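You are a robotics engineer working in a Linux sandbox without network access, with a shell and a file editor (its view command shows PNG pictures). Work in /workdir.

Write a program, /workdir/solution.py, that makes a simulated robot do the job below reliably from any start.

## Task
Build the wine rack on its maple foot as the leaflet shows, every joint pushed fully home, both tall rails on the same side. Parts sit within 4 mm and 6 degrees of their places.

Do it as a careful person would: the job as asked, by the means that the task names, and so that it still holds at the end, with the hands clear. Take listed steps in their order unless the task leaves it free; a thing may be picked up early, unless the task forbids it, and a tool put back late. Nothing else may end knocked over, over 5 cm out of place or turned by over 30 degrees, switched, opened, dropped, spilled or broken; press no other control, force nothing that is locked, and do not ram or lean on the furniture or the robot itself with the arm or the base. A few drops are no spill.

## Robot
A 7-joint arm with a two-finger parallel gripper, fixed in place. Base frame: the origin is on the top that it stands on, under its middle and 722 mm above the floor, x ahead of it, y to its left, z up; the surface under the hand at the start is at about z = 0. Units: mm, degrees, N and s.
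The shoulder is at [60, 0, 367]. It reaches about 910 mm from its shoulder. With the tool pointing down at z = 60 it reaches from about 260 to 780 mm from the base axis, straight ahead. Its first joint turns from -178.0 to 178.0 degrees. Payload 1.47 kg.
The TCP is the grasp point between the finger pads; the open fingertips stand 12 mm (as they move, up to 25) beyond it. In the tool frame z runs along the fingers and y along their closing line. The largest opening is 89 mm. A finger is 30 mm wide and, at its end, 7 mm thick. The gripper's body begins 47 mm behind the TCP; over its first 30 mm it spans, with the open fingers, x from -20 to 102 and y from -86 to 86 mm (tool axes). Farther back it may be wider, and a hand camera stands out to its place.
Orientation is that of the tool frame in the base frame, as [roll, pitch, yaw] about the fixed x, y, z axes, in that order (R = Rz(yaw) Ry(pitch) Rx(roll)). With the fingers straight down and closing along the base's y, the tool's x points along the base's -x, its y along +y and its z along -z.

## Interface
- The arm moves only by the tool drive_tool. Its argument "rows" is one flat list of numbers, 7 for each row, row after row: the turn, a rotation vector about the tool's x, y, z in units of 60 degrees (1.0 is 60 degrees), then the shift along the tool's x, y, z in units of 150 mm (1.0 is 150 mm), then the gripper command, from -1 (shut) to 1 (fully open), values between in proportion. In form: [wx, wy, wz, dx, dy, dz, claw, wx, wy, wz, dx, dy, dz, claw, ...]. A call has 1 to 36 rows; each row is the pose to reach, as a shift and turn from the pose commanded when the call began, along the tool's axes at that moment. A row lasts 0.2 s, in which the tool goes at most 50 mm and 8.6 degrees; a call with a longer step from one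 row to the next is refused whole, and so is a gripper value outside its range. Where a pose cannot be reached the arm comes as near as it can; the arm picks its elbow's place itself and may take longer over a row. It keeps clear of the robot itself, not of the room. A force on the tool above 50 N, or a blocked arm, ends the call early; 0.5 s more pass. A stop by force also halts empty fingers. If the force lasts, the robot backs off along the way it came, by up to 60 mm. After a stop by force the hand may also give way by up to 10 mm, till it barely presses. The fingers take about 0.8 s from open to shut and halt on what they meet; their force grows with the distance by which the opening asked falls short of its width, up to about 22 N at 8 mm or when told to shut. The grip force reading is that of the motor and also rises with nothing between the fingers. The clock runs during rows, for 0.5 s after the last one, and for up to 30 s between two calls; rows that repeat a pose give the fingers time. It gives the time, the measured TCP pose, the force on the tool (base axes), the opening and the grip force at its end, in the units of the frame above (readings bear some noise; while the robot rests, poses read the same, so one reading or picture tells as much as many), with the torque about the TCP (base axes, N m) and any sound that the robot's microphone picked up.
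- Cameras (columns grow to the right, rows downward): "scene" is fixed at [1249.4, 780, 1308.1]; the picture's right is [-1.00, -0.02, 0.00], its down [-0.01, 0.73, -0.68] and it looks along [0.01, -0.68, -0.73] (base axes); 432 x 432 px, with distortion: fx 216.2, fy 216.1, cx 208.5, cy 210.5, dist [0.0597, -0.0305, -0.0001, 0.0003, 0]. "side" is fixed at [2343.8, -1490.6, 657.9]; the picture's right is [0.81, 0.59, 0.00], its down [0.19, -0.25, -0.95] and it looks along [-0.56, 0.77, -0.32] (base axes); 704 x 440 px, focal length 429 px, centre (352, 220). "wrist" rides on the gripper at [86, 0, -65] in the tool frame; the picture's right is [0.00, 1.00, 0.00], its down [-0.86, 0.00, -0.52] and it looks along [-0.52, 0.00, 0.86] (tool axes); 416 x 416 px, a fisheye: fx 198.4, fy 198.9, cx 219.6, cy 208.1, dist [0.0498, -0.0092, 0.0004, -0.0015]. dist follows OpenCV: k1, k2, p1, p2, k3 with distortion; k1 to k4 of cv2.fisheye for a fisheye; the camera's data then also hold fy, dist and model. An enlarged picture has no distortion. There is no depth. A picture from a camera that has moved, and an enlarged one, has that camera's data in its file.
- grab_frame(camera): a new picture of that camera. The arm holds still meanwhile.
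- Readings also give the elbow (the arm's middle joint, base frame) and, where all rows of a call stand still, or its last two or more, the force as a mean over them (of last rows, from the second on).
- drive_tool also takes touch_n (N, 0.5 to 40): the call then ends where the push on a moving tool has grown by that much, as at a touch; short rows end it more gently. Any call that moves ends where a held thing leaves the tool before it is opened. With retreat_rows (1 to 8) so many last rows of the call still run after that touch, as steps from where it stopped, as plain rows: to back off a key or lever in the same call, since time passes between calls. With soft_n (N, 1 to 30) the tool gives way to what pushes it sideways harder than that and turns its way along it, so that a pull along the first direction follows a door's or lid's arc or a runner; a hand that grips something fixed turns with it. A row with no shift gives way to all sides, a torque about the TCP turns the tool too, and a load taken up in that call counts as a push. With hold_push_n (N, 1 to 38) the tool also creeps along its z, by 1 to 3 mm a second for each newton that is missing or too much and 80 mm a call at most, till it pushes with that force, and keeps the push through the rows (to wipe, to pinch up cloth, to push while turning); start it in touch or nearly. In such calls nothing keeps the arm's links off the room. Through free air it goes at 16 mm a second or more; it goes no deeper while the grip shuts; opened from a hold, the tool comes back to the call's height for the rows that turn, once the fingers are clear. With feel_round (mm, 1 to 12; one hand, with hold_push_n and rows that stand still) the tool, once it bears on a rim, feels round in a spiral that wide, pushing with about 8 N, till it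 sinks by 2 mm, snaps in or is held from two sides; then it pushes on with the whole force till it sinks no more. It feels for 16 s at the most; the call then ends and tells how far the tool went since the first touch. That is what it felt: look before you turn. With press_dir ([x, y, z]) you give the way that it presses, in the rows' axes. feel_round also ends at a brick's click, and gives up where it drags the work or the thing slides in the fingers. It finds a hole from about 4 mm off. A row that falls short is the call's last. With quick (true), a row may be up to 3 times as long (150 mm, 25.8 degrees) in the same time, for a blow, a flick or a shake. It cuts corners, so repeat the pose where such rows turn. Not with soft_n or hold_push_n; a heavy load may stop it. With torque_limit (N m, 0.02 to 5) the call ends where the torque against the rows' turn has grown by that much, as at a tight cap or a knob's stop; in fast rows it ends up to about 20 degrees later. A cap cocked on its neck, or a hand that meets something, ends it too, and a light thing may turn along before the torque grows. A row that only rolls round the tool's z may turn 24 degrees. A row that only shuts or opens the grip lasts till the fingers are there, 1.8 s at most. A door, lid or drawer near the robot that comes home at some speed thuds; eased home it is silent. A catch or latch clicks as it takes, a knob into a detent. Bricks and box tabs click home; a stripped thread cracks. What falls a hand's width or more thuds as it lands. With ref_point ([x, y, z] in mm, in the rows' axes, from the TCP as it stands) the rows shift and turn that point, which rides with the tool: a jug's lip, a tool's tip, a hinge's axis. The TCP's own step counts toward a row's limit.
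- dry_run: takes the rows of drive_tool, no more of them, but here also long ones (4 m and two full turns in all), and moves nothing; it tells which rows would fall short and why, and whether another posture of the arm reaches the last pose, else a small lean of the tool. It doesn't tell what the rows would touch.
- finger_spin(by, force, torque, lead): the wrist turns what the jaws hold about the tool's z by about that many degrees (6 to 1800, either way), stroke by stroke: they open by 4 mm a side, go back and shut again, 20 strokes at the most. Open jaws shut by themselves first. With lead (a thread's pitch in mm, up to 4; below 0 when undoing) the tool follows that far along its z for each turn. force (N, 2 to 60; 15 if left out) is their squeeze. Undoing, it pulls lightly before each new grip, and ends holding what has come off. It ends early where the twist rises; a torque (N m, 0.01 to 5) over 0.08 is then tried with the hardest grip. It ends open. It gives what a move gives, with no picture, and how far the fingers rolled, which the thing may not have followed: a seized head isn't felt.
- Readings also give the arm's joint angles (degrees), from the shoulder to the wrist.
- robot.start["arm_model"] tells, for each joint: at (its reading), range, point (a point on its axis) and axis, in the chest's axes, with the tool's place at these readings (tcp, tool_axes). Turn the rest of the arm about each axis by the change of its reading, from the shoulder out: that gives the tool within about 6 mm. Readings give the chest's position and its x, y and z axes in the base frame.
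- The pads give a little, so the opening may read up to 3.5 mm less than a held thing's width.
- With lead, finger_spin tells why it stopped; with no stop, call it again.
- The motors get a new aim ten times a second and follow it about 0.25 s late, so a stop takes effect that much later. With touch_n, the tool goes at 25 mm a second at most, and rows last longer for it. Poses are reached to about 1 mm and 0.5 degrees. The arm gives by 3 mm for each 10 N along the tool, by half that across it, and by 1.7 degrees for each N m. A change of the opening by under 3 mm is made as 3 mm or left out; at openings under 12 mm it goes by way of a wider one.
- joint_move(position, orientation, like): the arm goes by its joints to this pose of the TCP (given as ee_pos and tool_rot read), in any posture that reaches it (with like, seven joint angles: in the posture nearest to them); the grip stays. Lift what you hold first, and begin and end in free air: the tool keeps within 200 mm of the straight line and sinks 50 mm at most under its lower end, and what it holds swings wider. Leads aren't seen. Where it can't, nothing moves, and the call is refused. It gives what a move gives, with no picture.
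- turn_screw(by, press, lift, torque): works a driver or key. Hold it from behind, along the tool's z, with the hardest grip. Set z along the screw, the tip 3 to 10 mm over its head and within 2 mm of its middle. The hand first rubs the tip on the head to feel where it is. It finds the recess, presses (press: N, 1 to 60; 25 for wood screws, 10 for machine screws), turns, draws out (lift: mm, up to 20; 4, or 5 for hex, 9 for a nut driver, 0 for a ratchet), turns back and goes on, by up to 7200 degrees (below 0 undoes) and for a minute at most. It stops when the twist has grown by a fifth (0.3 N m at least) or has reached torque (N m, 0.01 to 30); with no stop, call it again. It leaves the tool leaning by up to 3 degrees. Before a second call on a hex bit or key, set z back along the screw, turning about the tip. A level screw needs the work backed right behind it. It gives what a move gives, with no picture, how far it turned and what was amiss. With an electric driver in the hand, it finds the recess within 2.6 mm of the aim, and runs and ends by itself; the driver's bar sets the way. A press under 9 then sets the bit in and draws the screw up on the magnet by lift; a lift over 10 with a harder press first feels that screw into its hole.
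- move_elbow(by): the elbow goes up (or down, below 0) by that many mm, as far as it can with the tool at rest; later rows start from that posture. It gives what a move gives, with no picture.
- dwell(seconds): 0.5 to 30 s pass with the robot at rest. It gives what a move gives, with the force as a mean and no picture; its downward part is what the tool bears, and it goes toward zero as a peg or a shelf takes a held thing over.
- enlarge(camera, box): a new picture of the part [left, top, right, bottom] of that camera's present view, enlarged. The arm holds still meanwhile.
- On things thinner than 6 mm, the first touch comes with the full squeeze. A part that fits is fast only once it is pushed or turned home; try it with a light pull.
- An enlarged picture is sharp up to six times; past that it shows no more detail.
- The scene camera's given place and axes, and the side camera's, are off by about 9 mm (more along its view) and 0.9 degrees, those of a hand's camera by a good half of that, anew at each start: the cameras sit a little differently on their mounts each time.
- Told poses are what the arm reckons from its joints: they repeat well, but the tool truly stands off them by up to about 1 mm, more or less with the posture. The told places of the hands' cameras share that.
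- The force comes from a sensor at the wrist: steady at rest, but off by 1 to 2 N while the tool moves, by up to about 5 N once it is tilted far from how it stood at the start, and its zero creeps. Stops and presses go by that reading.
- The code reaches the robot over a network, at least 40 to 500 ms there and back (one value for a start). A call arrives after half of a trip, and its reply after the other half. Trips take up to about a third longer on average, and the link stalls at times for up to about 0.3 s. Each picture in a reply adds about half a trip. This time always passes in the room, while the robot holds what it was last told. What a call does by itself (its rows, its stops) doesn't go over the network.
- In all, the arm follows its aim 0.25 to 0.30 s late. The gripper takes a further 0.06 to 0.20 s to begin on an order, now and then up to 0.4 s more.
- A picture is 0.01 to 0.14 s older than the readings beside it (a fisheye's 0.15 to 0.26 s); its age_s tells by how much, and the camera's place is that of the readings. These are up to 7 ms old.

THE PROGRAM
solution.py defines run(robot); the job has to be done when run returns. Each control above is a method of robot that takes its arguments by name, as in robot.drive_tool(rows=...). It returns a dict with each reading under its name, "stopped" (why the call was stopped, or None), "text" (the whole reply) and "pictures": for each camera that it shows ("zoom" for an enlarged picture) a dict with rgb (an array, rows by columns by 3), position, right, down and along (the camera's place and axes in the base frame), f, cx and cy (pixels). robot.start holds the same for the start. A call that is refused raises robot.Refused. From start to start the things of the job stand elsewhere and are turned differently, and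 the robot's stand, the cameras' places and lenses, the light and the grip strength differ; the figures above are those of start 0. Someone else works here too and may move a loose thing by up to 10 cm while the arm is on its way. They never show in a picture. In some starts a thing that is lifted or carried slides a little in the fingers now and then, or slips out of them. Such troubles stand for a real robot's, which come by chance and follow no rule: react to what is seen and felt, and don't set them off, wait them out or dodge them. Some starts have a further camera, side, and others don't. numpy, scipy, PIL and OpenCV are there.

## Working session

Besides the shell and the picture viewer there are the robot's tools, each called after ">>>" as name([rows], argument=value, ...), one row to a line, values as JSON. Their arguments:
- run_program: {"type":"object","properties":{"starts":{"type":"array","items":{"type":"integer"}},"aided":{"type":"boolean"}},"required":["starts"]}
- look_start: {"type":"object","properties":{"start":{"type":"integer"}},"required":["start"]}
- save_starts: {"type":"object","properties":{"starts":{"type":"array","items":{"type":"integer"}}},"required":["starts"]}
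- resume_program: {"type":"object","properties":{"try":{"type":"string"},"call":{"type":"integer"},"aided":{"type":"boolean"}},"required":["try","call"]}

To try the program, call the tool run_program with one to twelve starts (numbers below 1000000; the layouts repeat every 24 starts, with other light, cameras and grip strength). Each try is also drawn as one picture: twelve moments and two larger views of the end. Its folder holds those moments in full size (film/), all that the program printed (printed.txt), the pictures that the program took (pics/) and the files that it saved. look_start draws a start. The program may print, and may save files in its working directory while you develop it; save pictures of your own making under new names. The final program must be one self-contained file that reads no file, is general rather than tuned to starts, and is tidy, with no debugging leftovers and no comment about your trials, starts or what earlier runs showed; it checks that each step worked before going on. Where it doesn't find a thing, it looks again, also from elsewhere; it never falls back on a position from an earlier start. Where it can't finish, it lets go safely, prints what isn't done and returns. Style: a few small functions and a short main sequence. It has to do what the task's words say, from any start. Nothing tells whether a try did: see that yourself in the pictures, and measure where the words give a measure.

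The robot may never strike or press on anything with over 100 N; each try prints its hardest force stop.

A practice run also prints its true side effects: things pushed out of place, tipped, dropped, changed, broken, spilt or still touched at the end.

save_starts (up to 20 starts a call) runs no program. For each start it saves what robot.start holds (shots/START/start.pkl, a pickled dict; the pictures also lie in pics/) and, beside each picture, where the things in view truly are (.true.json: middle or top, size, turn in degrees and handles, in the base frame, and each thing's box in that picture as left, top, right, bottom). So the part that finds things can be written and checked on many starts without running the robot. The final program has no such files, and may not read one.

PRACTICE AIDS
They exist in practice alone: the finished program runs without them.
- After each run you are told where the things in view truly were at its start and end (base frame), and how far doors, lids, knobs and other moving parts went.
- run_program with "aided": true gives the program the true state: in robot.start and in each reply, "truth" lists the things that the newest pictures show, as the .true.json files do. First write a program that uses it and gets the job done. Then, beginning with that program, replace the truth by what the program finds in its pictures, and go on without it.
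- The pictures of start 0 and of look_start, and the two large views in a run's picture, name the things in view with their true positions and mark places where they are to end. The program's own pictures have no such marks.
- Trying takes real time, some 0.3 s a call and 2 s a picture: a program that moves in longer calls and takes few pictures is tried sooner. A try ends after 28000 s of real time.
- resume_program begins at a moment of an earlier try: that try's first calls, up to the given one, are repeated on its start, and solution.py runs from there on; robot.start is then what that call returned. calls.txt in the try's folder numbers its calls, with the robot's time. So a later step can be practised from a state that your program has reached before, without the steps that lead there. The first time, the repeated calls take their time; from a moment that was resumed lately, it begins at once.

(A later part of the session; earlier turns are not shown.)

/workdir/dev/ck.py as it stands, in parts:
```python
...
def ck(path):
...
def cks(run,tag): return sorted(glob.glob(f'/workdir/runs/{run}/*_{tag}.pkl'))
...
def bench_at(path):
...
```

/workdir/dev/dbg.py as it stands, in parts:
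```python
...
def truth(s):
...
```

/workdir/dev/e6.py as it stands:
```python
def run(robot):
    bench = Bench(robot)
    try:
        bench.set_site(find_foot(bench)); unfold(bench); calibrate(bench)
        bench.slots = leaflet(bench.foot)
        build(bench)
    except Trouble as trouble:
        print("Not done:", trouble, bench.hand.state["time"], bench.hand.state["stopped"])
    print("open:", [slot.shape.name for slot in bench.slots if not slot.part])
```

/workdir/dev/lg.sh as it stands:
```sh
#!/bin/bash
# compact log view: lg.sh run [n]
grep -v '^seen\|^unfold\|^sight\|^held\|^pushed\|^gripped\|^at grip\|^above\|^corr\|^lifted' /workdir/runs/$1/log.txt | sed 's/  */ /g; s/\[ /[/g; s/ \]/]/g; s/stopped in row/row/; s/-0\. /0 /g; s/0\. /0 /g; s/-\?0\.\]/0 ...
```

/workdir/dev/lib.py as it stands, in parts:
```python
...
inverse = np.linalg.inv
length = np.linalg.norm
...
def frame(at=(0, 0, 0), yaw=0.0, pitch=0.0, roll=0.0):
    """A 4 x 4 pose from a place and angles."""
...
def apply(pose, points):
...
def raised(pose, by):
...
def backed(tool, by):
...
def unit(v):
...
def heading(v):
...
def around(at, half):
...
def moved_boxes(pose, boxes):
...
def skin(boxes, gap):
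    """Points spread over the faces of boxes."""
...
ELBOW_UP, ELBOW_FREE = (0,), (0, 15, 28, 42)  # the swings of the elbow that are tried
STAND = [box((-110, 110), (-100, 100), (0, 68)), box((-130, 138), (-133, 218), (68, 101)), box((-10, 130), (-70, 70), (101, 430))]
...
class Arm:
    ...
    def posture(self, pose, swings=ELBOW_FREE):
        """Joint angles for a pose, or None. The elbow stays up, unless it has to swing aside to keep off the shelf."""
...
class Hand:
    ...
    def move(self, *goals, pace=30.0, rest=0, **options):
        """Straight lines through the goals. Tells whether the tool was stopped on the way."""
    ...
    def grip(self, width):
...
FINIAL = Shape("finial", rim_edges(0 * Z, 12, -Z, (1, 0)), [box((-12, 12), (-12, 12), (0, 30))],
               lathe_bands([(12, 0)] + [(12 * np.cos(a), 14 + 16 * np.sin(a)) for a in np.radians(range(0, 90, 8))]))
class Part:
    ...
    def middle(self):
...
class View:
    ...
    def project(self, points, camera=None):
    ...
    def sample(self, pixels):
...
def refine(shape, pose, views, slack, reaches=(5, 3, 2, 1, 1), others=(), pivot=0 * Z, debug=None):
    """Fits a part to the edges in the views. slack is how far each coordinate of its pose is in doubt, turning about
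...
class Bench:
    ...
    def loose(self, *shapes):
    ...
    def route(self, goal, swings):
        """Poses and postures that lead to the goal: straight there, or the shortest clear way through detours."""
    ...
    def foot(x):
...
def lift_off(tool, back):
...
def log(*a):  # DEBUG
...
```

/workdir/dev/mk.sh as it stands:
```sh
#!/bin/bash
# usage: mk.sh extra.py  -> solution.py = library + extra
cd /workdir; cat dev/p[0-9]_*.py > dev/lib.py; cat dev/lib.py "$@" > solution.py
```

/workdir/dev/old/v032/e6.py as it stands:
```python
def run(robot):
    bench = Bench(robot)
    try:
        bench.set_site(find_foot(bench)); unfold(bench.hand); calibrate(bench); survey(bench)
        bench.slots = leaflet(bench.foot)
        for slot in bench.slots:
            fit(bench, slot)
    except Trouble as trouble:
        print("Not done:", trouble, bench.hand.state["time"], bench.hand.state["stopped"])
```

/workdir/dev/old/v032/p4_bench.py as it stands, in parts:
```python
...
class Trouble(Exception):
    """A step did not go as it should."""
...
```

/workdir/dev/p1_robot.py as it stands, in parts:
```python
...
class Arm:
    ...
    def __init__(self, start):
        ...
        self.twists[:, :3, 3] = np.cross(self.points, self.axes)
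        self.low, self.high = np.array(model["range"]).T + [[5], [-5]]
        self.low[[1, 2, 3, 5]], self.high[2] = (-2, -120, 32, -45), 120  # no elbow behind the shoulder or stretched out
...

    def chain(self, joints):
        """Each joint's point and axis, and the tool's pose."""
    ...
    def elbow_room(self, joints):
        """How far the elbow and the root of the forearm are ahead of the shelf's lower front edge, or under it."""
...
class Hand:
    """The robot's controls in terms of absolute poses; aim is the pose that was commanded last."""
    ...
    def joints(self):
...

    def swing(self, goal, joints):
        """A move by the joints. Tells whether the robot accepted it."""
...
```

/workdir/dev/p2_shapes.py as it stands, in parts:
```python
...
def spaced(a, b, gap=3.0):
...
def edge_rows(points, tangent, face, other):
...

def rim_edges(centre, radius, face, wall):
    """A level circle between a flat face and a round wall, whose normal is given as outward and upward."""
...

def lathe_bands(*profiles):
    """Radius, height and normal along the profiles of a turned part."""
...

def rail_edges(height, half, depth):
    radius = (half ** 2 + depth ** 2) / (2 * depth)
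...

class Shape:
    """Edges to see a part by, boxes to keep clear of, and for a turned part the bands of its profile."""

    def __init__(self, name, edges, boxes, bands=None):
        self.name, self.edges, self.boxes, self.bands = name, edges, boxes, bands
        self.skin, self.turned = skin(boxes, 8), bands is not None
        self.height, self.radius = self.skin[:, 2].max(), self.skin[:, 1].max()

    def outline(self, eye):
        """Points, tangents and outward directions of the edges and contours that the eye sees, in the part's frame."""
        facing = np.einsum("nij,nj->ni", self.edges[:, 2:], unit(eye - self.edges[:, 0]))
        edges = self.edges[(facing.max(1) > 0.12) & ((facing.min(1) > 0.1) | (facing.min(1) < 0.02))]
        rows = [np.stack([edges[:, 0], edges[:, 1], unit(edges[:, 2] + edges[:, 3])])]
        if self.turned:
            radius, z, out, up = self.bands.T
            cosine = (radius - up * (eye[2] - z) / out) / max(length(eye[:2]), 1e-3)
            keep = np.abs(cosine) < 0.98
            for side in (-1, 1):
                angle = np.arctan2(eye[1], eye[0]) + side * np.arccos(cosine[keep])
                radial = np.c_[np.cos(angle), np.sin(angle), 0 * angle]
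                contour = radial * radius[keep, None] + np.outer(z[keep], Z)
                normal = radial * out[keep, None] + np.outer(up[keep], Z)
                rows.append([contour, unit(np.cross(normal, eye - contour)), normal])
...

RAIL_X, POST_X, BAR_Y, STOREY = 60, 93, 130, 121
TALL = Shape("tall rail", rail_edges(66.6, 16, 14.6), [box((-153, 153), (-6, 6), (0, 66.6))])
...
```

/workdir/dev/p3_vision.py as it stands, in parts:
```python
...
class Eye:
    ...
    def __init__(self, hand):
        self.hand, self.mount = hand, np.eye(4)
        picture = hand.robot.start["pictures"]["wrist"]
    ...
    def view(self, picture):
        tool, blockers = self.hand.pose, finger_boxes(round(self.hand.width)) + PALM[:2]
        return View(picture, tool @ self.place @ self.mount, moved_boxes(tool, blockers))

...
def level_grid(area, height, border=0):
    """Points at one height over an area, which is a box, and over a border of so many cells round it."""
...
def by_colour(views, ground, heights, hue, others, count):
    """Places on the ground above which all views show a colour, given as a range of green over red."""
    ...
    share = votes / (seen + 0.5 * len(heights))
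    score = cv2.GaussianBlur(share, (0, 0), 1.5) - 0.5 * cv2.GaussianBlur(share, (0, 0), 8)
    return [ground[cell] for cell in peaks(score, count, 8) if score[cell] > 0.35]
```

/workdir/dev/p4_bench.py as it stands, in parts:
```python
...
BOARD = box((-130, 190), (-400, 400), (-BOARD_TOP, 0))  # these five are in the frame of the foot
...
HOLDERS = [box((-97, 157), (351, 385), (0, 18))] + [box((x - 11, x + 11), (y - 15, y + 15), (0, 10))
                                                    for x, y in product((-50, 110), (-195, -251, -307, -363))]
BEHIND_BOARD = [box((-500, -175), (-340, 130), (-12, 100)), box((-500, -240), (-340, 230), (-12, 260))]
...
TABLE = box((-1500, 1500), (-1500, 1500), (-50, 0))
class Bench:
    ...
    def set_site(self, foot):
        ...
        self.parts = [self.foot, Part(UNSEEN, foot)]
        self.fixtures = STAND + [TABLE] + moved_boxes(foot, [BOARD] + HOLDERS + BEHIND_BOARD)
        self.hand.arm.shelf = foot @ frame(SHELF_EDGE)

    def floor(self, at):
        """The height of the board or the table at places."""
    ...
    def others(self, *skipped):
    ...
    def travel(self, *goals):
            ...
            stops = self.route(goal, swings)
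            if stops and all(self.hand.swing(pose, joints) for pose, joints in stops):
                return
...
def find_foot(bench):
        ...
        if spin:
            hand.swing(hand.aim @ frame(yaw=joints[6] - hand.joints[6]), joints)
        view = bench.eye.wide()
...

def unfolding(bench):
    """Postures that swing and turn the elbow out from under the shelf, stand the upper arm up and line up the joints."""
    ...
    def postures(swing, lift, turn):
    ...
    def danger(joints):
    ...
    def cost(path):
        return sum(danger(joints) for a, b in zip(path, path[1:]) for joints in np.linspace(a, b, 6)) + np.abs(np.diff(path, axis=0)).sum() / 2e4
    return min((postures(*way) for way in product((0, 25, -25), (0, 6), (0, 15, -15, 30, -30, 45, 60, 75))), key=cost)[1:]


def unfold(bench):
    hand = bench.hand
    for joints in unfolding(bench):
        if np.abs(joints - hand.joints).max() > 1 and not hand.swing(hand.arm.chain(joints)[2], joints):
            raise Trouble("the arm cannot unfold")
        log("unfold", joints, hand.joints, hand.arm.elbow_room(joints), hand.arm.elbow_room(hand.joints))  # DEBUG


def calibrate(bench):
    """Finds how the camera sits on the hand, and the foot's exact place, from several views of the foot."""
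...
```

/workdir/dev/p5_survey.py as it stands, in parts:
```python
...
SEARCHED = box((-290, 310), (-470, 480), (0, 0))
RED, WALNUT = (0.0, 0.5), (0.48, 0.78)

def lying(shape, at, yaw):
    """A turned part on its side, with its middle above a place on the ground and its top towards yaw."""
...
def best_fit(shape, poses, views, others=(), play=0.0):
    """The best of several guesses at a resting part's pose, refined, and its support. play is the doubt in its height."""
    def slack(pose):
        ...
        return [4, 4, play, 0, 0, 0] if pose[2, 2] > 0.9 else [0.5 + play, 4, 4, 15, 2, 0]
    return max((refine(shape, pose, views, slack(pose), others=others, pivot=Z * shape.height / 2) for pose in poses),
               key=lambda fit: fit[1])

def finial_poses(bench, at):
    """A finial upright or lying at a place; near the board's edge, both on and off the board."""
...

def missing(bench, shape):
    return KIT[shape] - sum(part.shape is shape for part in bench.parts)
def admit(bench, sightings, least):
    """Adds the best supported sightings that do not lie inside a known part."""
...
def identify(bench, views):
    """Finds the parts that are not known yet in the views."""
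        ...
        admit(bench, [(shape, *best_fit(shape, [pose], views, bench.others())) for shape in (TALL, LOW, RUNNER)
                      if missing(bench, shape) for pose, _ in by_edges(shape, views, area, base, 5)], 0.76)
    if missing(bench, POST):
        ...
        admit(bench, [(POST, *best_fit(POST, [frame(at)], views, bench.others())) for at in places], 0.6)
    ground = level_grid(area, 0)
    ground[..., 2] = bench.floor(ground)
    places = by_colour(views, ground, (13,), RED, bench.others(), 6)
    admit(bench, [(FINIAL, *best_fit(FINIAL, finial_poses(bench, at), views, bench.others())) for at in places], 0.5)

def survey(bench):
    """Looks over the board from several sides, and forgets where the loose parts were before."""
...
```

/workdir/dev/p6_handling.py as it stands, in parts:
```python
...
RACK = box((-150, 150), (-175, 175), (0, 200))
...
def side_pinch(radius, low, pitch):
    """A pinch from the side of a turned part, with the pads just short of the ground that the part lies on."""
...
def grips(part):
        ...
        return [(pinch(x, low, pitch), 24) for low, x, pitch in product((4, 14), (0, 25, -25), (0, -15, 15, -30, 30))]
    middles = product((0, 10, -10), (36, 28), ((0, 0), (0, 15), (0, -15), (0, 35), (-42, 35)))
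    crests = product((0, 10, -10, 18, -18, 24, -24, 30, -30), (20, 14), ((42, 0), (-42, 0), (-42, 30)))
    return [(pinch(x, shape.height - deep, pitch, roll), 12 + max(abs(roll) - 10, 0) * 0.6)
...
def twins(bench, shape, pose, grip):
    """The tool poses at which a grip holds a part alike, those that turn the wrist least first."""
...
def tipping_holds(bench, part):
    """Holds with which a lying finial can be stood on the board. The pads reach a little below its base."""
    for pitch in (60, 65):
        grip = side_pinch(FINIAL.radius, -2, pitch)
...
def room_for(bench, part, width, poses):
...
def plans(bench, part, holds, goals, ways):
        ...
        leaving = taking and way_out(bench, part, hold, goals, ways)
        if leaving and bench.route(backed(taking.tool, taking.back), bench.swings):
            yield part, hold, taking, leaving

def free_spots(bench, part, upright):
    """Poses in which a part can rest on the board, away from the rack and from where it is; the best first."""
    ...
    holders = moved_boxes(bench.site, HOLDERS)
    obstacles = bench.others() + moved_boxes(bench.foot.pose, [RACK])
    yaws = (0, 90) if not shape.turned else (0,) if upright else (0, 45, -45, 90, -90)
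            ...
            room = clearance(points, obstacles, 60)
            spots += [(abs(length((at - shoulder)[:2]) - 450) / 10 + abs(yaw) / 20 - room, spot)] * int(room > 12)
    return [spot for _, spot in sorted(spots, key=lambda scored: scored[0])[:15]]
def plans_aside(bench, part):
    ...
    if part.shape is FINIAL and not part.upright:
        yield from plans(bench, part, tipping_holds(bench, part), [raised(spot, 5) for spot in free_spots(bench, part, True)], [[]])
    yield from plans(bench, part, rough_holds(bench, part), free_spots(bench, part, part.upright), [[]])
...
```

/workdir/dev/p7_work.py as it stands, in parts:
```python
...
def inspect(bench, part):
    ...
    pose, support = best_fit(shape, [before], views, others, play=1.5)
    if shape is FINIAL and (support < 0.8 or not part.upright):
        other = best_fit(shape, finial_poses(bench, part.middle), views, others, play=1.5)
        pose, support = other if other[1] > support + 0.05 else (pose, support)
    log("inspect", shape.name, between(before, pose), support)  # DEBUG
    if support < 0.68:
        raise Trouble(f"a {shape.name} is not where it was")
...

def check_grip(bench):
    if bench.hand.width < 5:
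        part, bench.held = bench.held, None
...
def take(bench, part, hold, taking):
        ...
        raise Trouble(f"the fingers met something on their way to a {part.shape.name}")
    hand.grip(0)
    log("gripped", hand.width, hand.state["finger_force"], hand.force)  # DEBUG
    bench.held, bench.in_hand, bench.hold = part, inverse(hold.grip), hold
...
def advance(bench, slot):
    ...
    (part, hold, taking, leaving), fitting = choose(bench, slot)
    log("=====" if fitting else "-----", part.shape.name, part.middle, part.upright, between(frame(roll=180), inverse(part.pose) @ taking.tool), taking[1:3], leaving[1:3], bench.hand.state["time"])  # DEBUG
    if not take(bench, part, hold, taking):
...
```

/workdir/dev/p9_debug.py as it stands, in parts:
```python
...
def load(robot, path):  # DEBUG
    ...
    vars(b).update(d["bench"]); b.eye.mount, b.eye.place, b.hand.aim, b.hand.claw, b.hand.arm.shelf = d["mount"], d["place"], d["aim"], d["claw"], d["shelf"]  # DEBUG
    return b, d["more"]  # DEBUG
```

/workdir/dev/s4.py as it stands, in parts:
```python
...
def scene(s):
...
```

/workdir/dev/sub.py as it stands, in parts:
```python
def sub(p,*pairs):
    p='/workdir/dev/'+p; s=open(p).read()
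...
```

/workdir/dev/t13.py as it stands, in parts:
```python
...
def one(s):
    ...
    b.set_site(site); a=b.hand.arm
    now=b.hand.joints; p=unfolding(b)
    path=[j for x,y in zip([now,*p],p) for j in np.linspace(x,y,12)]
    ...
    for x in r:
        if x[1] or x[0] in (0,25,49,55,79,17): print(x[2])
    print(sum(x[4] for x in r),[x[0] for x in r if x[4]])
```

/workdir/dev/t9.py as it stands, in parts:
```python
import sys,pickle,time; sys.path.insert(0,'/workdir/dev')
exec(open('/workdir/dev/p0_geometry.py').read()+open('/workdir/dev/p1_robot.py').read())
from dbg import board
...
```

View /tmp/m.png

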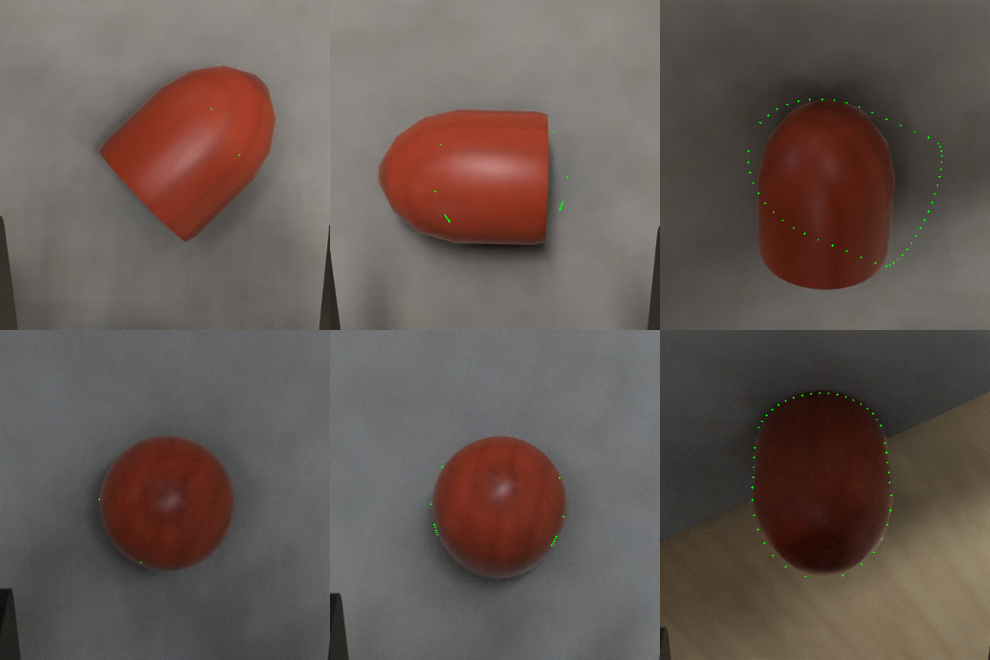

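```bash
cd /workdir/dev; export OMP_NUM_THREADS=1 OPENBLAS_NUM_THREADS=1
python - <<'E'
from sub import *
cut('p2_shapes.py','def rim_edges','def rail_edges','''def radials(gap):
    angles = np.radians(np.arange(0, 360, gap))
    return np.c_[np.cos(angles), np.sin(angles), 0 * angles]


def rim_edges(centre, radius, face, wall):
    """A level circle between a flat face and a round wall, whose normal is given as outward and upward."""
    out = radials(7.5 if radius > 8 else 15)
    return edge_rows(centre + radius * out, np.cross(Z, out), face, out * wall[0] + Z * wall[1])


def lathe_surface(*profiles):
    """Points and normals, ring by ring, of a part that is turned to profiles of radius and height."""
    rings = []
    for corners in map(np.array, profiles):
        for a, b in zip(corners, corners[1:]):
            inward, up = unit(b - a)
            rings += [[radius * radials(6) + z * Z, up * radials(6) - inward * Z] for radius, z in spaced(a, b)]
    return np.swapaxes(rings, 0, 1)


''')
cut('p2_shapes.py','class Shape:','RAIL_X, POST_X','''class Shape:
    """Edges to see a part by, boxes to keep clear of, and for a turned part its round surface."""

    def __init__(self, name, edges, boxes, surface=None):
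        self.name, self.edges, self.boxes, self.surface = name, edges, boxes, surface
        self.skin, self.turned = skin(boxes, 8), surface is not None
        self.height, self.radius = self.skin[:, 2].max(), self.skin[:, 1].max()

    def outline(self, eye):
        """Points, tangents and outward directions of the edges and contours that the eye sees, in the part's frame."""
        facing = np.einsum("nij,nj->ni", self.edges[:, 2:], unit(eye - self.edges[:, 0]))
        edges = self.edges[(facing.max(1) > 0.12) & ((facing.min(1) > 0.1) | (facing.min(1) < 0.02))]
        rows = [np.stack([edges[:, 0], edges[:, 1], unit(edges[:, 2] + edges[:, 3])])]
        if self.turned:
            front = np.pad((self.surface[1] * (eye - self.surface[0])).sum(2) > 0, ((1, 1), (0, 0)), "edge")
            within = front[2:] & front[:-2] & (np.roll(front, 1, 1) & np.roll(front, -1, 1))[1:-1]
            points, normals = self.surface[:, front[1:-1] & ~within]
            rows.append([points, unit(np.cross(normals, eye - points)), normals])
        return np.concatenate(rows, 1)


''')
sub('p2_shapes.py',('lathe_bands(','lathe_surface('))
sub('p1_robot.py',("self.low, self.high = np.array(model[\"range\"]).T + [[5], [-5]]","self.low, self.high = np.array(model[\"range\"]).T + [[12], [-12]]"))
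cut('p1_robot.py','    def swing(self, goal, joints):',None,'''    def swing(self, joints, goal=None, halvings=2):
        """A move by the joints, in halves if the robot refuses it whole. Tells whether it arrived."""
        goal = self.arm.chain(joints)[2] if goal is None else goal
        angles = Rotation.from_matrix(goal[:3, :3]).as_euler("xyz", degrees=True)
        try:
            self.state = self.robot.joint_move(position=goal[:3, 3].tolist(), orientation=angles.tolist(),
                                               like=joints.tolist())
        except self.robot.Refused:
            log("REFUSED", halvings, self.joints.round(), joints.round())  # DEBUG
            return (halvings > 0 and self.swing((self.joints + joints) / 2, None, halvings - 1)
                    and self.swing(joints, goal, halvings - 1))
        if np.abs(self.joints - joints).max() > 20: log("posture", joints, self.joints, self.arm.elbow_room(self.joints))  # DEBUG
        self.aim = self.pose if self.state["stopped"] else goal
        if self.state["stopped"]:
            raise Trouble("the arm was stopped on its way")
        return True


''')
sub('p4_bench.py',("all(self.hand.swing(pose, joints) for pose, joints in stops)","all(self.hand.swing(joints, pose) for pose, joints in stops)"),
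 ("hand.swing(hand.aim @ frame(yaw=joints[6] - hand.joints[6]), joints)","hand.swing(joints)"),
 ("not hand.swing(hand.arm.chain(joints)[2], joints)","not hand.swing(joints)"))
E
cat > e11.py <<'E'
def run(robot):
    h = Hand(robot); j = np.array([-21.47, 34.62, 0.53, 85.81, 28.64, 69.99, -72.45])
    print(h.swing(j), h.joints, h.width); print(open("log.txt").read())
E
./mk.sh dev/e11.py; tail -3 ../runs/041_start5/calls.txt; grep -n "" ../runs/041_start5/calls.txt | sed -n 68,76p | tr '\n' ';'; ./lg.sh 041_start5 100 130 | grep "=====" 
```

```text
82 114.1 s drive_tool
83 115.7 s drive_tool
84 121.4 s joint_move
68:68 96.8 s drive_tool;69:69 98.8 s drive_tool;70:70 100.0 s drive_tool;71:71 101.0 s dwell;72:72 101.1 s enlarge;73:73 101.2 s enlarge;74:74 103.5 s drive_tool;75:75 104.8 s joint_move;76:76 107.4 s joint_move;===== tall rail [608.38 -77.58 45.3] True [0 0 -55.1 0 0 0] (np.int64(28), 55) (np.int64(28), 55) 60.8
===== low rail [647.35 -116.61 35.5] True [3.73 -3.04 -47.24 53.04 -14.72 -168.22] (np.int64(28), 55) (np.int64(28), 55) 101.0
```

>>> resume_program(try="041_start5", call=84)

```text
start 5: the program ran to its end; ended at 127 s after 3 calls; force stops 0; side effects: wr body0 is still touched; picture: runs/043_start5/film.png
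truly, at the start (base frame, mm): tall notched rail middle [608.0, -78.0, 45.0], turned -135.0 degrees; low scalloped rail middle [648.0, -117.0, 35.0], turned -135.0 degrees; notched maple runner middle [336.0, 195.0, 25.0], turned 135.0 degrees; tall notched rail middle [687.0, -157.0, 45.0], turned -135.0 degrees; low scalloped rail middle [727.0, -197.0, 35.0], turned -135.0 degrees; notched maple runner middle [296.0, 235.0, 25.0], turned 135.0 degrees; turned walnut post middle [284.0, 395.0, 89.0], turned 135.0 degrees; red finial middle [505.0, 226.0, 27.0], turned 180.0 degrees; turned walnut post middle [235.0, 345.0, 89.0], turned 135.0 degrees; red finial middle [313.0, 430.0, 27.0], turned -68.0 degrees; turned walnut post middle [185.0, 296.0, 89.0], turned 135.0 degrees; red finial middle [457.0, 255.0, 27.0], turned -15.0 degrees; turned walnut post middle [136.0, 246.0, 89.0], turned 135.0 degrees; red finial middle [419.0, 337.0, 27.0], turned 86.0 degrees; wine rack parts board middle [470.0, 60.0, 15.0], turned 135.0 degrees; maple rack foot middle [449.0, 39.0, 25.0], turned 135.0 degrees
truly, at the end (base frame, mm): tall notched rail middle [491.0, 82.0, 45.0], turned 135.0 degrees; low scalloped rail middle [637.0, -113.0, 215.0], turned 47.0 degrees; notched maple runner middle [336.0, 195.0, 25.0], turned 135.0 degrees; tall notched rail middle [687.0, -157.0, 45.0], turned -135.0 degrees; low scalloped rail middle [727.0, -197.0, 35.0], turned -135.0 degrees; notched maple runner middle [296.0, 235.0, 25.0], turned 135.0 degrees; turned walnut post middle [284.0, 395.0, 89.0], turned 135.0 degrees; red finial middle [505.0, 226.0, 27.0], turned 180.0 degrees; turned walnut post middle [235.0, 345.0, 89.0], turned 135.0 degrees; red finial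 middle [313.0, 430.0, 27.0], turned -68.0 degrees; turned walnut post middle [185.0, 296.0, 89.0], turned 135.0 degrees; red finial middle [457.0, 255.0, 27.0], turned -15.0 degrees; turned walnut post middle [136.0, 246.0, 89.0], turned 135.0 degrees; red finial middle [419.0, 337.0, 27.0], turned 86.0 degrees; maple rack foot middle [449.0, 39.0, 25.0], turned 135.0 degrees; wine rack parts board middle [470.0, 60.0, 15.0], turned 135.0 degrees
True [-22.   34.7   1.3  85.7  28.   69.9 -72.2] 12.0
REFUSED 2 [ 12.  41.  -2.  74. -20. 108. 143.] [-21.  35.   1.  86.  29.  70. -72.]
```

```bash
cd /workdir/dev; export OMP_NUM_THREADS=1 OPENBLAS_NUM_THREADS=1
python - <<'E'
from sub import *
sub('p4_bench.py',("def unfolding(bench):","def unfolding(bench, turns):"),
 ('''        return sum(danger(joints) for a, b in zip(path, path[1:]) for joints in np.linspace(a, b, 6)) + np.abs(np.diff(path, axis=0)).sum() / 2e4
    return min((postures(*way) for way in product((0, 25, -25), (0, 6), (0, 15, -15, 30, -30, 45, 60, 75))), key=cost)[1:]''',
 '''        dangers = [danger(joints) for a, b in zip(path, path[1:]) for joints in np.linspace(a, b, 6)]
        return sum(dangers) + np.abs(path[2] - now).sum() / 3000
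    return min((postures(*way) for way in product((0, 25, -25), (0, 6), turns)), key=cost)[1:]'''))
cut('p4_bench.py','def unfold(bench):','def calibrate','''def unfold(bench):
    hand = bench.hand
    for turns in ((0, 15, -15, 30, -30, 45, 60, 75), (0, 15, -15), (0,)):
        if all(np.abs(joints - hand.joints).max() < 1 or hand.swing(joints) for joints in unfolding(bench, turns)):
            return
    raise Trouble("the arm cannot unfold")


''')
sub('p5_survey.py',("base, 5)], 0.76)","base, 5)], 0.62)"))
sub('p3_vision.py',("score = cv2.GaussianBlur(share, (0, 0), 1.5) - 0.5 * cv2.GaussianBlur(share, (0, 0), 8)","score = cv2.GaussianBlur(share, (0, 0), 2) - 0.4 * cv2.GaussianBlur(share, (0, 0), 8)"))
cut('p5_survey.py','def finial_poses','def missing','''def finials_in(bench, views, area, others, count, play=0.0):
    """Sightings of finials, upright or lying; near the board's edge they may be on it or off it."""
    ground, sightings = level_grid(area, 0), []
    ground[..., 2] = bench.floor(ground)
    for at in by_colour(views, ground, (13,), RED, others, count):
        spots = [np.r_[at[:2], z] for z in set(bench.floor(skin([around(at, 8)], 16)))]
        poses = [frame(spot) for spot in spots] + [lying(FINIAL, *way) for way in product(spots, range(0, 360, 30))]
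        sightings.append((FINIAL, *best_fit(FINIAL, poses, views, others, play)))
    return sightings


''')
cut('p5_survey.py','    ground = level_grid(area, 0)\n    ground[..., 2] = bench.floor(ground)\n    places = by_colour','def survey','''    admit(bench, finials_in(bench, views, area, bench.others(), 6), 0.5)


''')
cut('p7_work.py','    if shape is FINIAL and (support < 0.8','    log("inspect"','''    if shape is FINIAL and (support < 0.8 or not part.upright):
        for _, other, better in finials_in(bench, views, around(part.middle, 30), others, 1, play=1.5):
            pose, support = (other, better) if better > support + 0.05 else (pose, support)
''')
sub('p7_work.py',("if support < 0.68:","if support < 0.62:"))
sub('p6_handling.py',("middles = product((0, 10, -10), (36, 28)","middles = product((0, 6, -6, 11, -11), (36, 28)"),
 ("crests = product((0, 10, -10, 18, -18, 24, -24, 30, -30), (20, 14), ((42, 0), (-42, 0), (-42, 30)))","crests = product((0, 6, -6, 11, -11, 16.5, -16.5, 19, -19), (20, 14), ((42, 0), (-42, 0), (-42, 32)))"))
E
./mk.sh dev/e6.py; sed -i 's/p=unfolding(b)/p=unfolding(b,(0, 15, -15, 30, -30, 45, 60, 75))/; s/x\[0\] in (0,25,49,55,79,17)/x[0] in (0,1)/; s/,\[x\[0\] for x in r if x\[4\]\])/)/' t13.py; python t13.py | cut -c1-170
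cat > t17.py <<'E'
from ck import *
def insp(f):
    b,m=bench_at(f); d,vs=ck(f); p=m['part']
    if p.shape is not FINIAL: return None
    o=b.others(p); a=best_fit(FINIAL,[p.pose],vs,o,1.5); r=finials_in(b,vs,around(p.middle,30),o,1,1.5)
    D=lambda pose,s:f"{'U' if pose[2,2]>.9 else 'L%d'%heading(pose[:3,2])}{Part(FINIAL,pose).middle.round().astype(int)}{s:.2f}"
    return f"{f[18:31]} {D(*a)} | {D(*r[0][1:]) if r else None}"
from multiprocessing import Pool
with Pool(2) as P:
    for r in P.imap(insp,cks('041_start0','inspect')[10:]+cks('041_start7','inspect')[-6:]):
        if r: print(r)
E
python t17.py | sed 's/  */ /g'
```

```text
0 0.0 [-141.  -25.   45.  130.   18.   69.   75.] first [-16.  -7.  13.  -7.] turn 15 elbow 62>62 ahead 54>54 z 349>321 hand 70>70
1 45.0 [-97. -53.  71. 129.  50.  80. 131.] first [ 0.  0.  0. -6.] turn 15 elbow 196>91 ahead 270>270 z 299>299 hand 179>179
46 0.0 [-63.  17. -30. 108.  10.  58.  83.] first [ 16.   3. -17.  -6.] turn 30 elbow 53>51 ahead 46>46 z 268>268 hand 0>0
79 45.0 [-87. -27.  43. 147.  22.  55. 120.] first [-15.  -6.  14.  -7.] turn 15 elbow 47>47 ahead 51>51 z 263>264 hand 0>0
50
start0/0494.7 U[ 525 -158 26]0.95 | U[ 525 -158 26]0.95
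start0/0529.0 U[454 -85 27]0.94 | U[454 -85 27]0.94
start0/0640.6 U[248 -64 27]0.96 | U[247 -64 26]0.96
start0/0681.4 L-61[ 156 -116 12]0.96 | L-60[ 157 -117 12]0.96
start0/0687.8 L-62[ 155 -116 11]0.96 | L-63[ 156 -116 12]0.96
start0/0751.9 L-20[ 466 -138 24]0.00 | None
start0/0797.2 L167[407 -64 24]0.96 | L166[407 -66 25]0.94
start0/0864.8 L28[ 466 -139 23]0.95 | L28[ 467 -138 24]0.95
start0/0928.9 L-18[ 465 -137 23]0.95 | L-18[ 466 -137 24]0.95
start0/0992.7 L-17[ 465 -137 23]0.95 | L-17[ 466 -137 24]0.95
start0/1055.4 L48[ 466 -141 24]0.44 | U[ 461 -136 28]0.75
start0/1061.7 L-17[ 465 -137 23]0.96 | L-17[ 465 -137 23]0.96
start0/1127.9 U[ 372 -109 27]0.44 | L-19[ 376 -110 23]0.92
start0/1178.6 U[ 372 -109 27]0.40 | L-16[ 376 -110 24]0.94
start0/1231.5 U[ 373 -108 27]0.38 | L-61[ 378 -107 24]0.57
start0/1281.2 U[ 367 -106 27]0.23 | L-54[ 377 -107 24]0.69
start7/0540.7 U[541 154 27]0.96 | U[540 153 27]0.96
start7/0565.1 U[ 710 -178 27]0.95 | U[ 710 -178 27]0.95
start7/0593.2 U[385 292 27]0.95 | U[386 292 27]0.95
start7/0635.5 U[254 58 26]0.95 | U[254 58 26]0.95
start7/0696.6 U[427 232 27]0.95 | U[427 232 27]0.95
start7/0739.4 U[427 232 27]0.94 | U[427 232 27]0.94
```

```bash
cd /workdir/dev; export OMP_NUM_THREADS=1 OPENBLAS_NUM_THREADS=1; cat > t18.py <<'E'
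from ck import *
for t,true,ty in (('1055.4',(465,-137),-17),('1231.5',(376,-110),-17),('1281.2',(376,-110),-17)):
    f=f'/workdir/runs/041_start0/{t}_inspect.pkl'; b,m=bench_at(f); d,vs=ck(f); p=m['part']; o=b.others(p)
    g=level_grid(around(p.middle,30),12); at=by_colour(vs,g,(13,),RED,o,1); print(at,true)
    for reaches in ((5,3,2,1,1),(8,6,4,3,2,1,1)):
        print([round(refine(FINIAL,lying(FINIAL,at[0],ty+dy),vs,[2,4,4,15,2,0],reaches,o,Z*15)[1],2) for dy in (-30,-15,0,15,30)])
    c=vs[0].sample(vs[0].project(g+13*Z))+1; r=c[...,1]/c[...,0]; print((r<0.5).sum(), r[12].round(2))
E
python t18.py | cut -c1-200
```

```text
[array([ 459.43, -133.64,   12.  ])] (465, -137)
[0.36, 0.28, 0.35, 0.25, 0.26]
[0.75, 0.96, 0.96, 0.96, 0.29]
111 [0.97 0.96 0.96 0.51 0.47 0.43 0.39 0.38 0.36 0.35 0.34 0.37 0.49 0.51 0.41 0.39 0.38 0.39 0.92 0.9  0.94 0.94 0.94 0.95 0.94]
[array([ 382.03, -109.89,   12.  ])] (376, -110)
[0.08, 0.17, 0.16, 0.13, 0.33]
[0.67, 0.2, 0.16, 0.19, 0.35]
84 [0.98 0.98 0.97 0.97 0.97 0.98 0.98 0.98 0.98 0.46 0.55 0.59 0.57 0.52 0.47 0.44 0.4  0.39 0.39 0.38 0.55 0.97 0.97 0.97 0.96]
[array([ 380.54, -109.36,   12.  ])] (376, -110)
[0.63, 0.22, 0.18, 0.35, 0.35]
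[0.64, 0.22, 0.18, 0.17, 0.69]
83 [0.98 0.98 0.98 0.98 0.97 0.98 0.98 0.97 0.98 0.72 0.51 0.58 0.6  0.56 0.49 0.45 0.41 0.39 0.39 0.38 0.41 0.97 0.98 0.98 0.97]
```

```bash
cd /workdir/dev; export OMP_NUM_THREADS=1 OPENBLAS_NUM_THREADS=1
python - <<'E'
from sub import *
sub('p5_survey.py',("def finials_in(bench, views, area, others, count, play=0.0):","def finials_in(bench, views, area, others, hue, count, play=0.0):"),
 ("by_colour(views, ground, (13,), RED, others, count)","by_colour(views, ground, (13,), hue, others, count)"),
 ("finials_in(bench, views, area, bench.others(), 6)","finials_in(bench, views, area, bench.others(), RED, 6)"),
 ("RED, WALNUT = (0.0, 0.5), (0.48, 0.78)","RED, GLOSSY_RED, WALNUT = (0.0, 0.5), (0.0, 0.7), (0.48, 0.78)"),
 ("refine(shape, pose, views, slack(pose), others=others, pivot=Z * shape.height / 2)","refine(shape, pose, views, slack(pose), (7, 5, 3, 2, 1, 1), others, Z * shape.height / 2)"))
sub('p7_work.py',("others, 1, play=1.5)","others, GLOSSY_RED, 1, play=1.5)"))
E
./mk.sh dev/e6.py; sed -i 's/o,1,1.5)/o,GLOSSY_RED,1,1.5)/' t17.py; python t17.py | sed 's/  */ /g' | sed -n '4,16p'
cat > t19.py <<'E'
from ck import *
import sys
def one(path):
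    b,_=bench_at(path); d,vs=ck(path); b.parts=b.rack; sup={}; t0=time.time()
    lib.log=lambda *a: sup.__setitem__(len(sup),a[-1]); identify(b,vs); n=int(path.split('_start')[1].split('/')[0])
    T=dbg.truth(n); out=[]; worst={}
    for p,s in zip(b.parts[1:],sup.values()):
        c=[t for t in T if p.shape.name.split()[0] in t['name'].split()]; t=min(c,key=lambda t:length(p.middle[:2]-t['centre'][:2])); e=length(p.middle[:2]-t['centre'][:2])
        worst[p.shape.name[0]]=min(worst.get(p.shape.name[0],1),s)
        if p.shape is FINIAL and e<20 and (p.upright==(t['centre'][2]==12) or not p.upright): out.append(f"{'U' if p.upright else 'L%d'%heading(p.pose[:3,2])}z{p.middle[2]:.0f}/{t['centre'][2]:.0f} yaw{t['yaw']:.0f} e{e:.0f} s{s:.2f}")
        elif e>3: out.append(f'{p.shape.name} e{e:.0f} s{s:.2f}')
    return f"{path[14:26]} {len(b.parts)} { {k:round(v,2) for k,v in worst.items()} } {out} {time.time()-t0:.0f}s"
from multiprocessing import Pool
fs=[sorted(x)[0] for r in sorted(sum((glob.glob(f'/workdir/runs/{a}') for a in sys.argv[1:]),[])) if (x:=glob.glob(r+'/*_survey.pkl'))]
with Pool(2) as P:
    for r in P.imap(one,fs): print(r)
E
python t19.py '040_*' '041_*' | tr -d "'"
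```

```text
start0/0681.4 L-61[ 156 -116 12]0.96 | L-60[ 157 -117 12]0.96
start0/0687.8 L-62[ 155 -116 11]0.96 | L-63[ 156 -116 12]0.96
start0/0751.9 L-20[ 466 -138 24]0.00 | None
start0/0797.2 L167[407 -64 24]0.96 | L165[407 -65 25]0.94
start0/0864.8 L28[ 466 -139 23]0.95 | L27[ 466 -139 23]0.95
start0/0928.9 L-18[ 465 -137 23]0.95 | L-18[ 465 -137 23]0.95
start0/0992.7 L-17[ 465 -137 23]0.95 | L-17[ 465 -137 23]0.95
start0/1055.4 L47[ 466 -141 24]0.42 | L-17[ 465 -137 23]0.96
start0/1061.7 L-17[ 465 -137 23]0.96 | L-17[ 464 -137 23]0.96
start0/1127.9 U[ 372 -109 27]0.43 | L-16[ 376 -110 24]0.95
start0/1178.6 U[ 372 -109 27]0.38 | L-16[ 376 -110 24]0.94
start0/1231.5 U[ 372 -108 27]0.42 | L-16[ 376 -109 24]0.96
start0/1281.2 U[ 372 -107 27]0.44 | L-15[ 376 -109 24]0.96
040_start0/0 15 {r: 0.95, t: 0.9, l: 0.86, p: 0.8, f: 0.97} [L-65z12/12 yaw25 e1 s0.97, finial e102 s0.97] 12s
040_start17/ 15 {r: 0.95, t: 0.88, l: 0.83, p: 0.74, f: 0.83} [L78z11/12 yaw169 e1 s0.83] 10s
040_start25/ 15 {r: 0.97, t: 0.93, l: 0.9, p: 0.81, f: 0.99} [] 12s
040_start26/ 15 {r: 0.95, t: 0.91, l: 0.84, p: 0.81, f: 0.79} [] 10s
040_start43/ 15 {r: 0.93, t: 0.89, l: 0.83, p: 0.76, f: 0.95} [] 12s
040_start46/ 15 {r: 0.97, t: 0.89, l: 0.84, p: 0.82, f: 0.95} [finial e131 s0.95] 13s
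040_start55/ 15 {r: 0.99, t: 0.91, l: 0.86, p: 0.86, f: 0.78} [] 14s
040_start79/ 15 {r: 0.95, t: 0.89, l: 0.85, p: 0.8, f: 0.73} [] 12s
041_start0/0 15 {r: 0.97, t: 0.9, l: 0.89, p: 0.82, f: 0.96} [finial e102 s0.99, L-62z12/12 yaw25 e0 s0.96] 13s
041_start2/0 15 {r: 0.91, t: 0.84, l: 0.73, p: 0.7, f: 0.69} [L94z12/15 yaw-147 e2 s0.69] 11s
041_start5/0 15 {r: 0.98, t: 0.9, l: 0.77, p: 0.82, f: 0.95} [] 13s
041_start7/0 15 {r: 0.96, t: 0.9, l: 0.86, p: 0.82, f: 0.75} [] 15s
041_start8/0 15 {r: 0.98, l: 0.88, t: 0.88, p: 0.81, f: 0.78} [finial e184 s0.87] 14s
```

```bash
cd /workdir/dev; export OMP_NUM_THREADS=1 OPENBLAS_NUM_THREADS=1
python - <<'E'
from sub import *
sub('p3_vision.py',("self.hand, self.mount = hand, np.eye(4)","self.hand, self.mount, self.fixtures = hand, np.eye(4), []"),
 ("moved_boxes(tool, blockers))","moved_boxes(tool, blockers) + self.fixtures)"))
sub('p4_bench.py',("        self.fixtures = STAND + [TABLE] + moved_boxes(foot, [BOARD] + HOLDERS + BEHIND_BOARD)\n",
 "        self.eye.fixtures = moved_boxes(foot, [BOARD] + HOLDERS)\n        self.fixtures = STAND + [TABLE] + self.eye.fixtures + moved_boxes(foot, BEHIND_BOARD)\n"))
cut('p7_work.py','    hand.grip(0)\n    log("gripped"','    check_grip(bench)\n    return True','''    idle, (lifted, withdrawn) = hand.force, lift_off(tool, taking.back)
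    hand.grip(0)
    log("gripped", hand.width, hand.state["finger_force"], hand.force - idle)  # DEBUG
    hand.move(lifted, pace=8)
    log("lifted", hand.width, hand.force - idle, hand.state["stopped"], hand.state["time"])  # DEBUG
    if length(hand.force - idle) > 6:
        hand.move(tool, pace=8)
        hand.grip(taking.opening)
        hand.move(backed(tool, taking.back))
        raise Trouble(f"a {part.shape.name} is caught where it stands")
    bench.held, bench.in_hand, bench.hold = part, inverse(hold.grip), hold
    hand.move(withdrawn, pace=12)
''')
sub('p9_debug.py',("    return b, d[\"more\"]","    b.eye.fixtures = moved_boxes(b.site, [BOARD] + HOLDERS)  # DEBUG\n    return b, d[\"more\"]"))
sub('p7_work.py',("taking[1:3], leaving[1:3],","*taking[1:3], *leaving[1:3],"))
E
./mk.sh dev/e6.py; timeout 500 python s4.py 0 10 13 21 | cut -c1-170
```

```text
0 272s
   tall rail[ 375. -585.] p0 r0 tilt0 x0 z55 o28/28 b55/55 j3 -0/0 j7 -62/42 legs1 237.9s
   PARK finial[ 156. -116.]L p60 r0 tilt30 x-20 z17 o49/49 b55/55 j3 -0/1 j7 2/19 legs2 -> [120. 253.  12.] 2.8s
   PARK finial[ 465. -137.]L p90 r0 tilt0 x-15 z15 o49/49 b55/55 j3 -0/-0 j7 -4/-4 legs1 -> [ 30. 281.  12.] 4.6s
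   PARK finial[ 375. -109.]L p60 r0 tilt30 x-19 z23 o40/40 b55/55 j3 0/-1 j7 0/158 legs1 -> [120. 253.  20.] 1.5s
10 249s
   tall rail[ 375. -585.] p0 r0 tilt0 x0 z55 o28/28 b55/55 j3 0/0 j7 -62/42 legs1 229.5s
   PARK finial[ 552. -322.]L p90 r0 tilt0 x-16 z15 o49/49 b55/55 j3 0/0 j7 -33/-75 legs2 -> [120. 253.  12.] 1.8s
   PARK finial[ 465. -137.]L p90 r0 tilt0 x-16 z15 o49/49 b55/55 j3 0/0 j7 -4/-4 legs1 -> [ 30. 281.  12.] 2.6s
   PARK finial[ 375. -109.]L p60 r0 tilt30 x-19 z23 o40/40 b55/55 j3 0/-1 j7 0/158 legs1 -> [120. 253.  20.] 1.0s/workdir/dev/s4.py:36: UserWarning: Gimbal lock detected. Setting third angle to zero since it is not possible to uniquely determine all angles.
  b=scene(s); t=time.time(); out=[]; play(b,out)
/workdir/dev/s4.py:36: UserWarning: Gimbal lock detected. Setting third angle to zero since it is not possible to uniquely determine all angles.
  b=scene(s); t=time.time(); out=[]; play(b,out)
```

```bash
cd /workdir/dev; export OMP_NUM_THREADS=1 OPENBLAS_NUM_THREADS=1
python - <<'E'
from sub import *
sub('p6_handling.py',("def free_spots(bench, part, upright):","def free_spots(bench, part, upright, distance=450):"),("[:2]) - 450) / 10","[:2]) - distance) / 10"),
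 ("        yield from plans(bench, part, tipping_holds(bench, part), [raised(spot, 5) for spot in free_spots(bench, part, True)], [[]])",
  "        spots = [raised(spot, 5) for distance in (650, 450) for spot in free_spots(bench, part, True, distance)]\n        yield from plans(bench, part, tipping_holds(bench, part), spots, [[]])"))
E
./mk.sh dev/e6.py; timeout 500 python -W ignore s4.py 0 10 13 21 | cut -c1-170
```

```text
0 311s
   tall rail[ 375. -585.] p0 r0 tilt0 x0 z55 o28/28 b55/55 j3 -0/0 j7 -62/42 legs1 275.7s
   PARK finial[ 156. -116.]L p60 r0 tilt30 x-20 z17 o49/49 b55/55 j3 -0/1 j7 2/19 legs2 -> [120. 253.  12.] 2.0s
   PARK finial[ 465. -137.]L p90 r0 tilt0 x-15 z15 o49/49 b55/55 j3 -0/-0 j7 -4/-4 legs1 -> [ 30. 281.  12.] 7.4s
   PARK finial[ 375. -109.]L p60 r0 tilt30 x-19 z23 o40/40 b55/55 j3 0/-1 j7 0/158 legs1 -> [120. 253.  20.] 3.3s
10 298s
   tall rail[ 375. -585.] p0 r0 tilt0 x0 z55 o28/28 b55/55 j3 0/0 j7 -62/42 legs1 271.4s
   PARK finial[ 552. -322.]L p90 r0 tilt0 x-16 z15 o49/49 b55/55 j3 0/0 j7 -33/-75 legs2 -> [120. 253.  12.] 2.3s
   PARK finial[ 465. -137.]L p90 r0 tilt0 x-16 z15 o49/49 b55/55 j3 0/0 j7 -4/-4 legs1 -> [ 30. 281.  12.] 6.6s
   PARK finial[ 375. -109.]L p60 r0 tilt30 x-19 z23 o40/40 b55/55 j3 0/-1 j7 0/158 legs1 -> [120. 253.  20.] 2.3s
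```

```bash
cd /workdir/dev; export OMP_NUM_THREADS=1 OPENBLAS_NUM_THREADS=1
python - <<'E'
from sub import *
sub('p6_handling.py',("bench.route(backed(taking.tool, taking.back), bench.swings)","bench.route(backed(taking.tool, taking.back), ELBOW_FREE)"))
E
./mk.sh dev/e6.py; cat > t20.py <<'E'
from s4 import *
for s in (0,7):
    b=scene(s)
    for sl in b.slots[:10]:
        p=b.loose(sl.shape)[0]; p.pose=sl.seat; p.fitted=True; sl.part=p
    b.parts=b.rack; part=Part(FINIAL,lying(FINIAL,apply(b.site,[120,253,0]),0)); b.parts.append(part)
    for pitch in (60,50):
      g=side_pinch(12,-2,pitch); print(s,pitch)
      for y in (-335,-280,-225,225,280,320):
        row=[]
        for x in (-30,30,90,150):
            goal=b.site@frame([x,y,5]); T=twins(b,FINIAL,goal,g)
            ik=[t for t in T if all(b.hand.arm.posture(p,ELBOW_UP) is not None for p in (t,raised(t,40),backed(t,55)))]
            ok=[t for t in ik if room_for(b,part,24,[t,raised(t,40),backed(t,55)])]
            row.append(f'{len(ik)}/{len(ok)}')
        print('  ',y,row)
E
python -W ignore t20.py | tr -d "'"
```

```text
0 60
   -335 [7/0, 7/0, 6/0, 5/0]
   -280 [7/0, 6/0, 8/0, 7/1]
   -225 [8/0, 7/0, 5/0, 6/1]
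   225 [0/0, 0/0, 6/3, 9/3]
   280 [0/0, 0/0, 4/0, 10/7]
   320 [0/0, 0/0, 4/0, 8/2]
0 50
   -335 [8/0, 8/0, 5/1, 4/0]
   -280 [9/0, 9/0, 9/2, 7/2]
   -225 [12/0, 10/0, 11/2, 9/2]
   225 [0/0, 0/0, 8/4, 13/8]
   280 [0/0, 0/0, 6/3, 12/8]
   320 [0/0, 0/0, 6/0, 11/3]
7 60
   -335 [6/0, 6/0, 7/0, 6/0]
   -280 [6/0, 7/0, 6/0, 8/2]
   -225 [8/0, 8/0, 6/0, 6/2]
   225 [0/0, 0/0, 8/3, 8/2]
   280 [0/0, 0/0, 6/0, 9/6]
   320 [0/0, 0/0, 6/1, 9/3]
7 50
   -335 [8/0, 9/0, 7/2, 5/1]
   -280 [12/0, 11/0, 9/2, 7/3]
   -225 [10/0, 10/0, 11/2, 10/3]
   225 [0/0, 0/0, 10/5, 12/7]
   280 [0/0, 0/0, 8/4, 12/9]
   320 [0/0, 0/0, 8/1, 12/4]
```

```bash
cd /workdir/dev; export OMP_NUM_THREADS=1 OPENBLAS_NUM_THREADS=1
python - <<'E'
from sub import *
sub('p6_handling.py',("def free_spots(bench, part, upright, distance=450):","def free_spots(bench, part, upright):"),("[:2]) - distance) / 10","[:2]) - 450) / 10"),
 ("for distance in (650, 450) for spot in free_spots(bench, part, True, distance)]","for spot in free_spots(bench, part, True)]"),
 ("obstacles = bench.others() + moved_boxes(bench.foot.pose, [RACK])","obstacles = bench.others(None if upright == part.upright else part) + moved_boxes(bench.foot.pose, [RACK])"),
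 ("[:15]]","[:20]]"),("for pitch in (60, 65):","for pitch in (60, 50, 65):"))
E
./mk.sh dev/e6.py; timeout 560 python -W ignore s4.py 0 10 13 21 | cut -c1-170
```

```text
0 30s
   PARK finial[ 156. -116.]L p60 r0 tilt30 x-20 z17 o49/49 b55/55 j3 -0/1 j7 2/19 legs2 -> [120. 253.  12.] 2.4s
   PARK finial[ 465. -137.]L p60 r-0 tilt30 x-19 z23 o40/40 b55/55 j3 0/-1 j7 0/158 legs1 -> [120. 253.  20.] 1.0s
10 20s
   PARK finial[ 552. -322.]L p90 r0 tilt0 x-16 z15 o49/49 b55/55 j3 0/0 j7 -33/-75 legs2 -> [120. 253.  12.] 2.1s
   PARK finial[ 465. -137.]L p60 r-0 tilt30 x-19 z23 o40/40 b55/55 j3 0/-1 j7 0/158 legs1 -> [120. 253.  20.] 0.9s
13 28s
   PARK finial[185.  20.]L p60 r0 tilt30 x-20 z14 o49/49 b55/55 j3 -0/-1 j7 1/-34 legs2 -> [120. 253.  12.] 2.6s
   PARK finial[ 465. -137.]L p60 r0 tilt30 x-19 z23 o40/40 b55/55 j3 0/-1 j7 0/158 legs1 -> [120. 253.  20.] 0.9s
21 29s
   PARK finial[ 160. -110.]L p60 r0 tilt30 x-20 z13 o49/49 b55/55 j3 -0/0 j7 2/31 legs2 -> [120. 253.  12.] 2.2s
   PARK finial[ 465. -137.]L p60 r-0 tilt30 x-19 z23 o40/40 b55/55 j3 -1/-1 j7 -21/158 legs1 -> [120. 253.  20.] 1.3s
```

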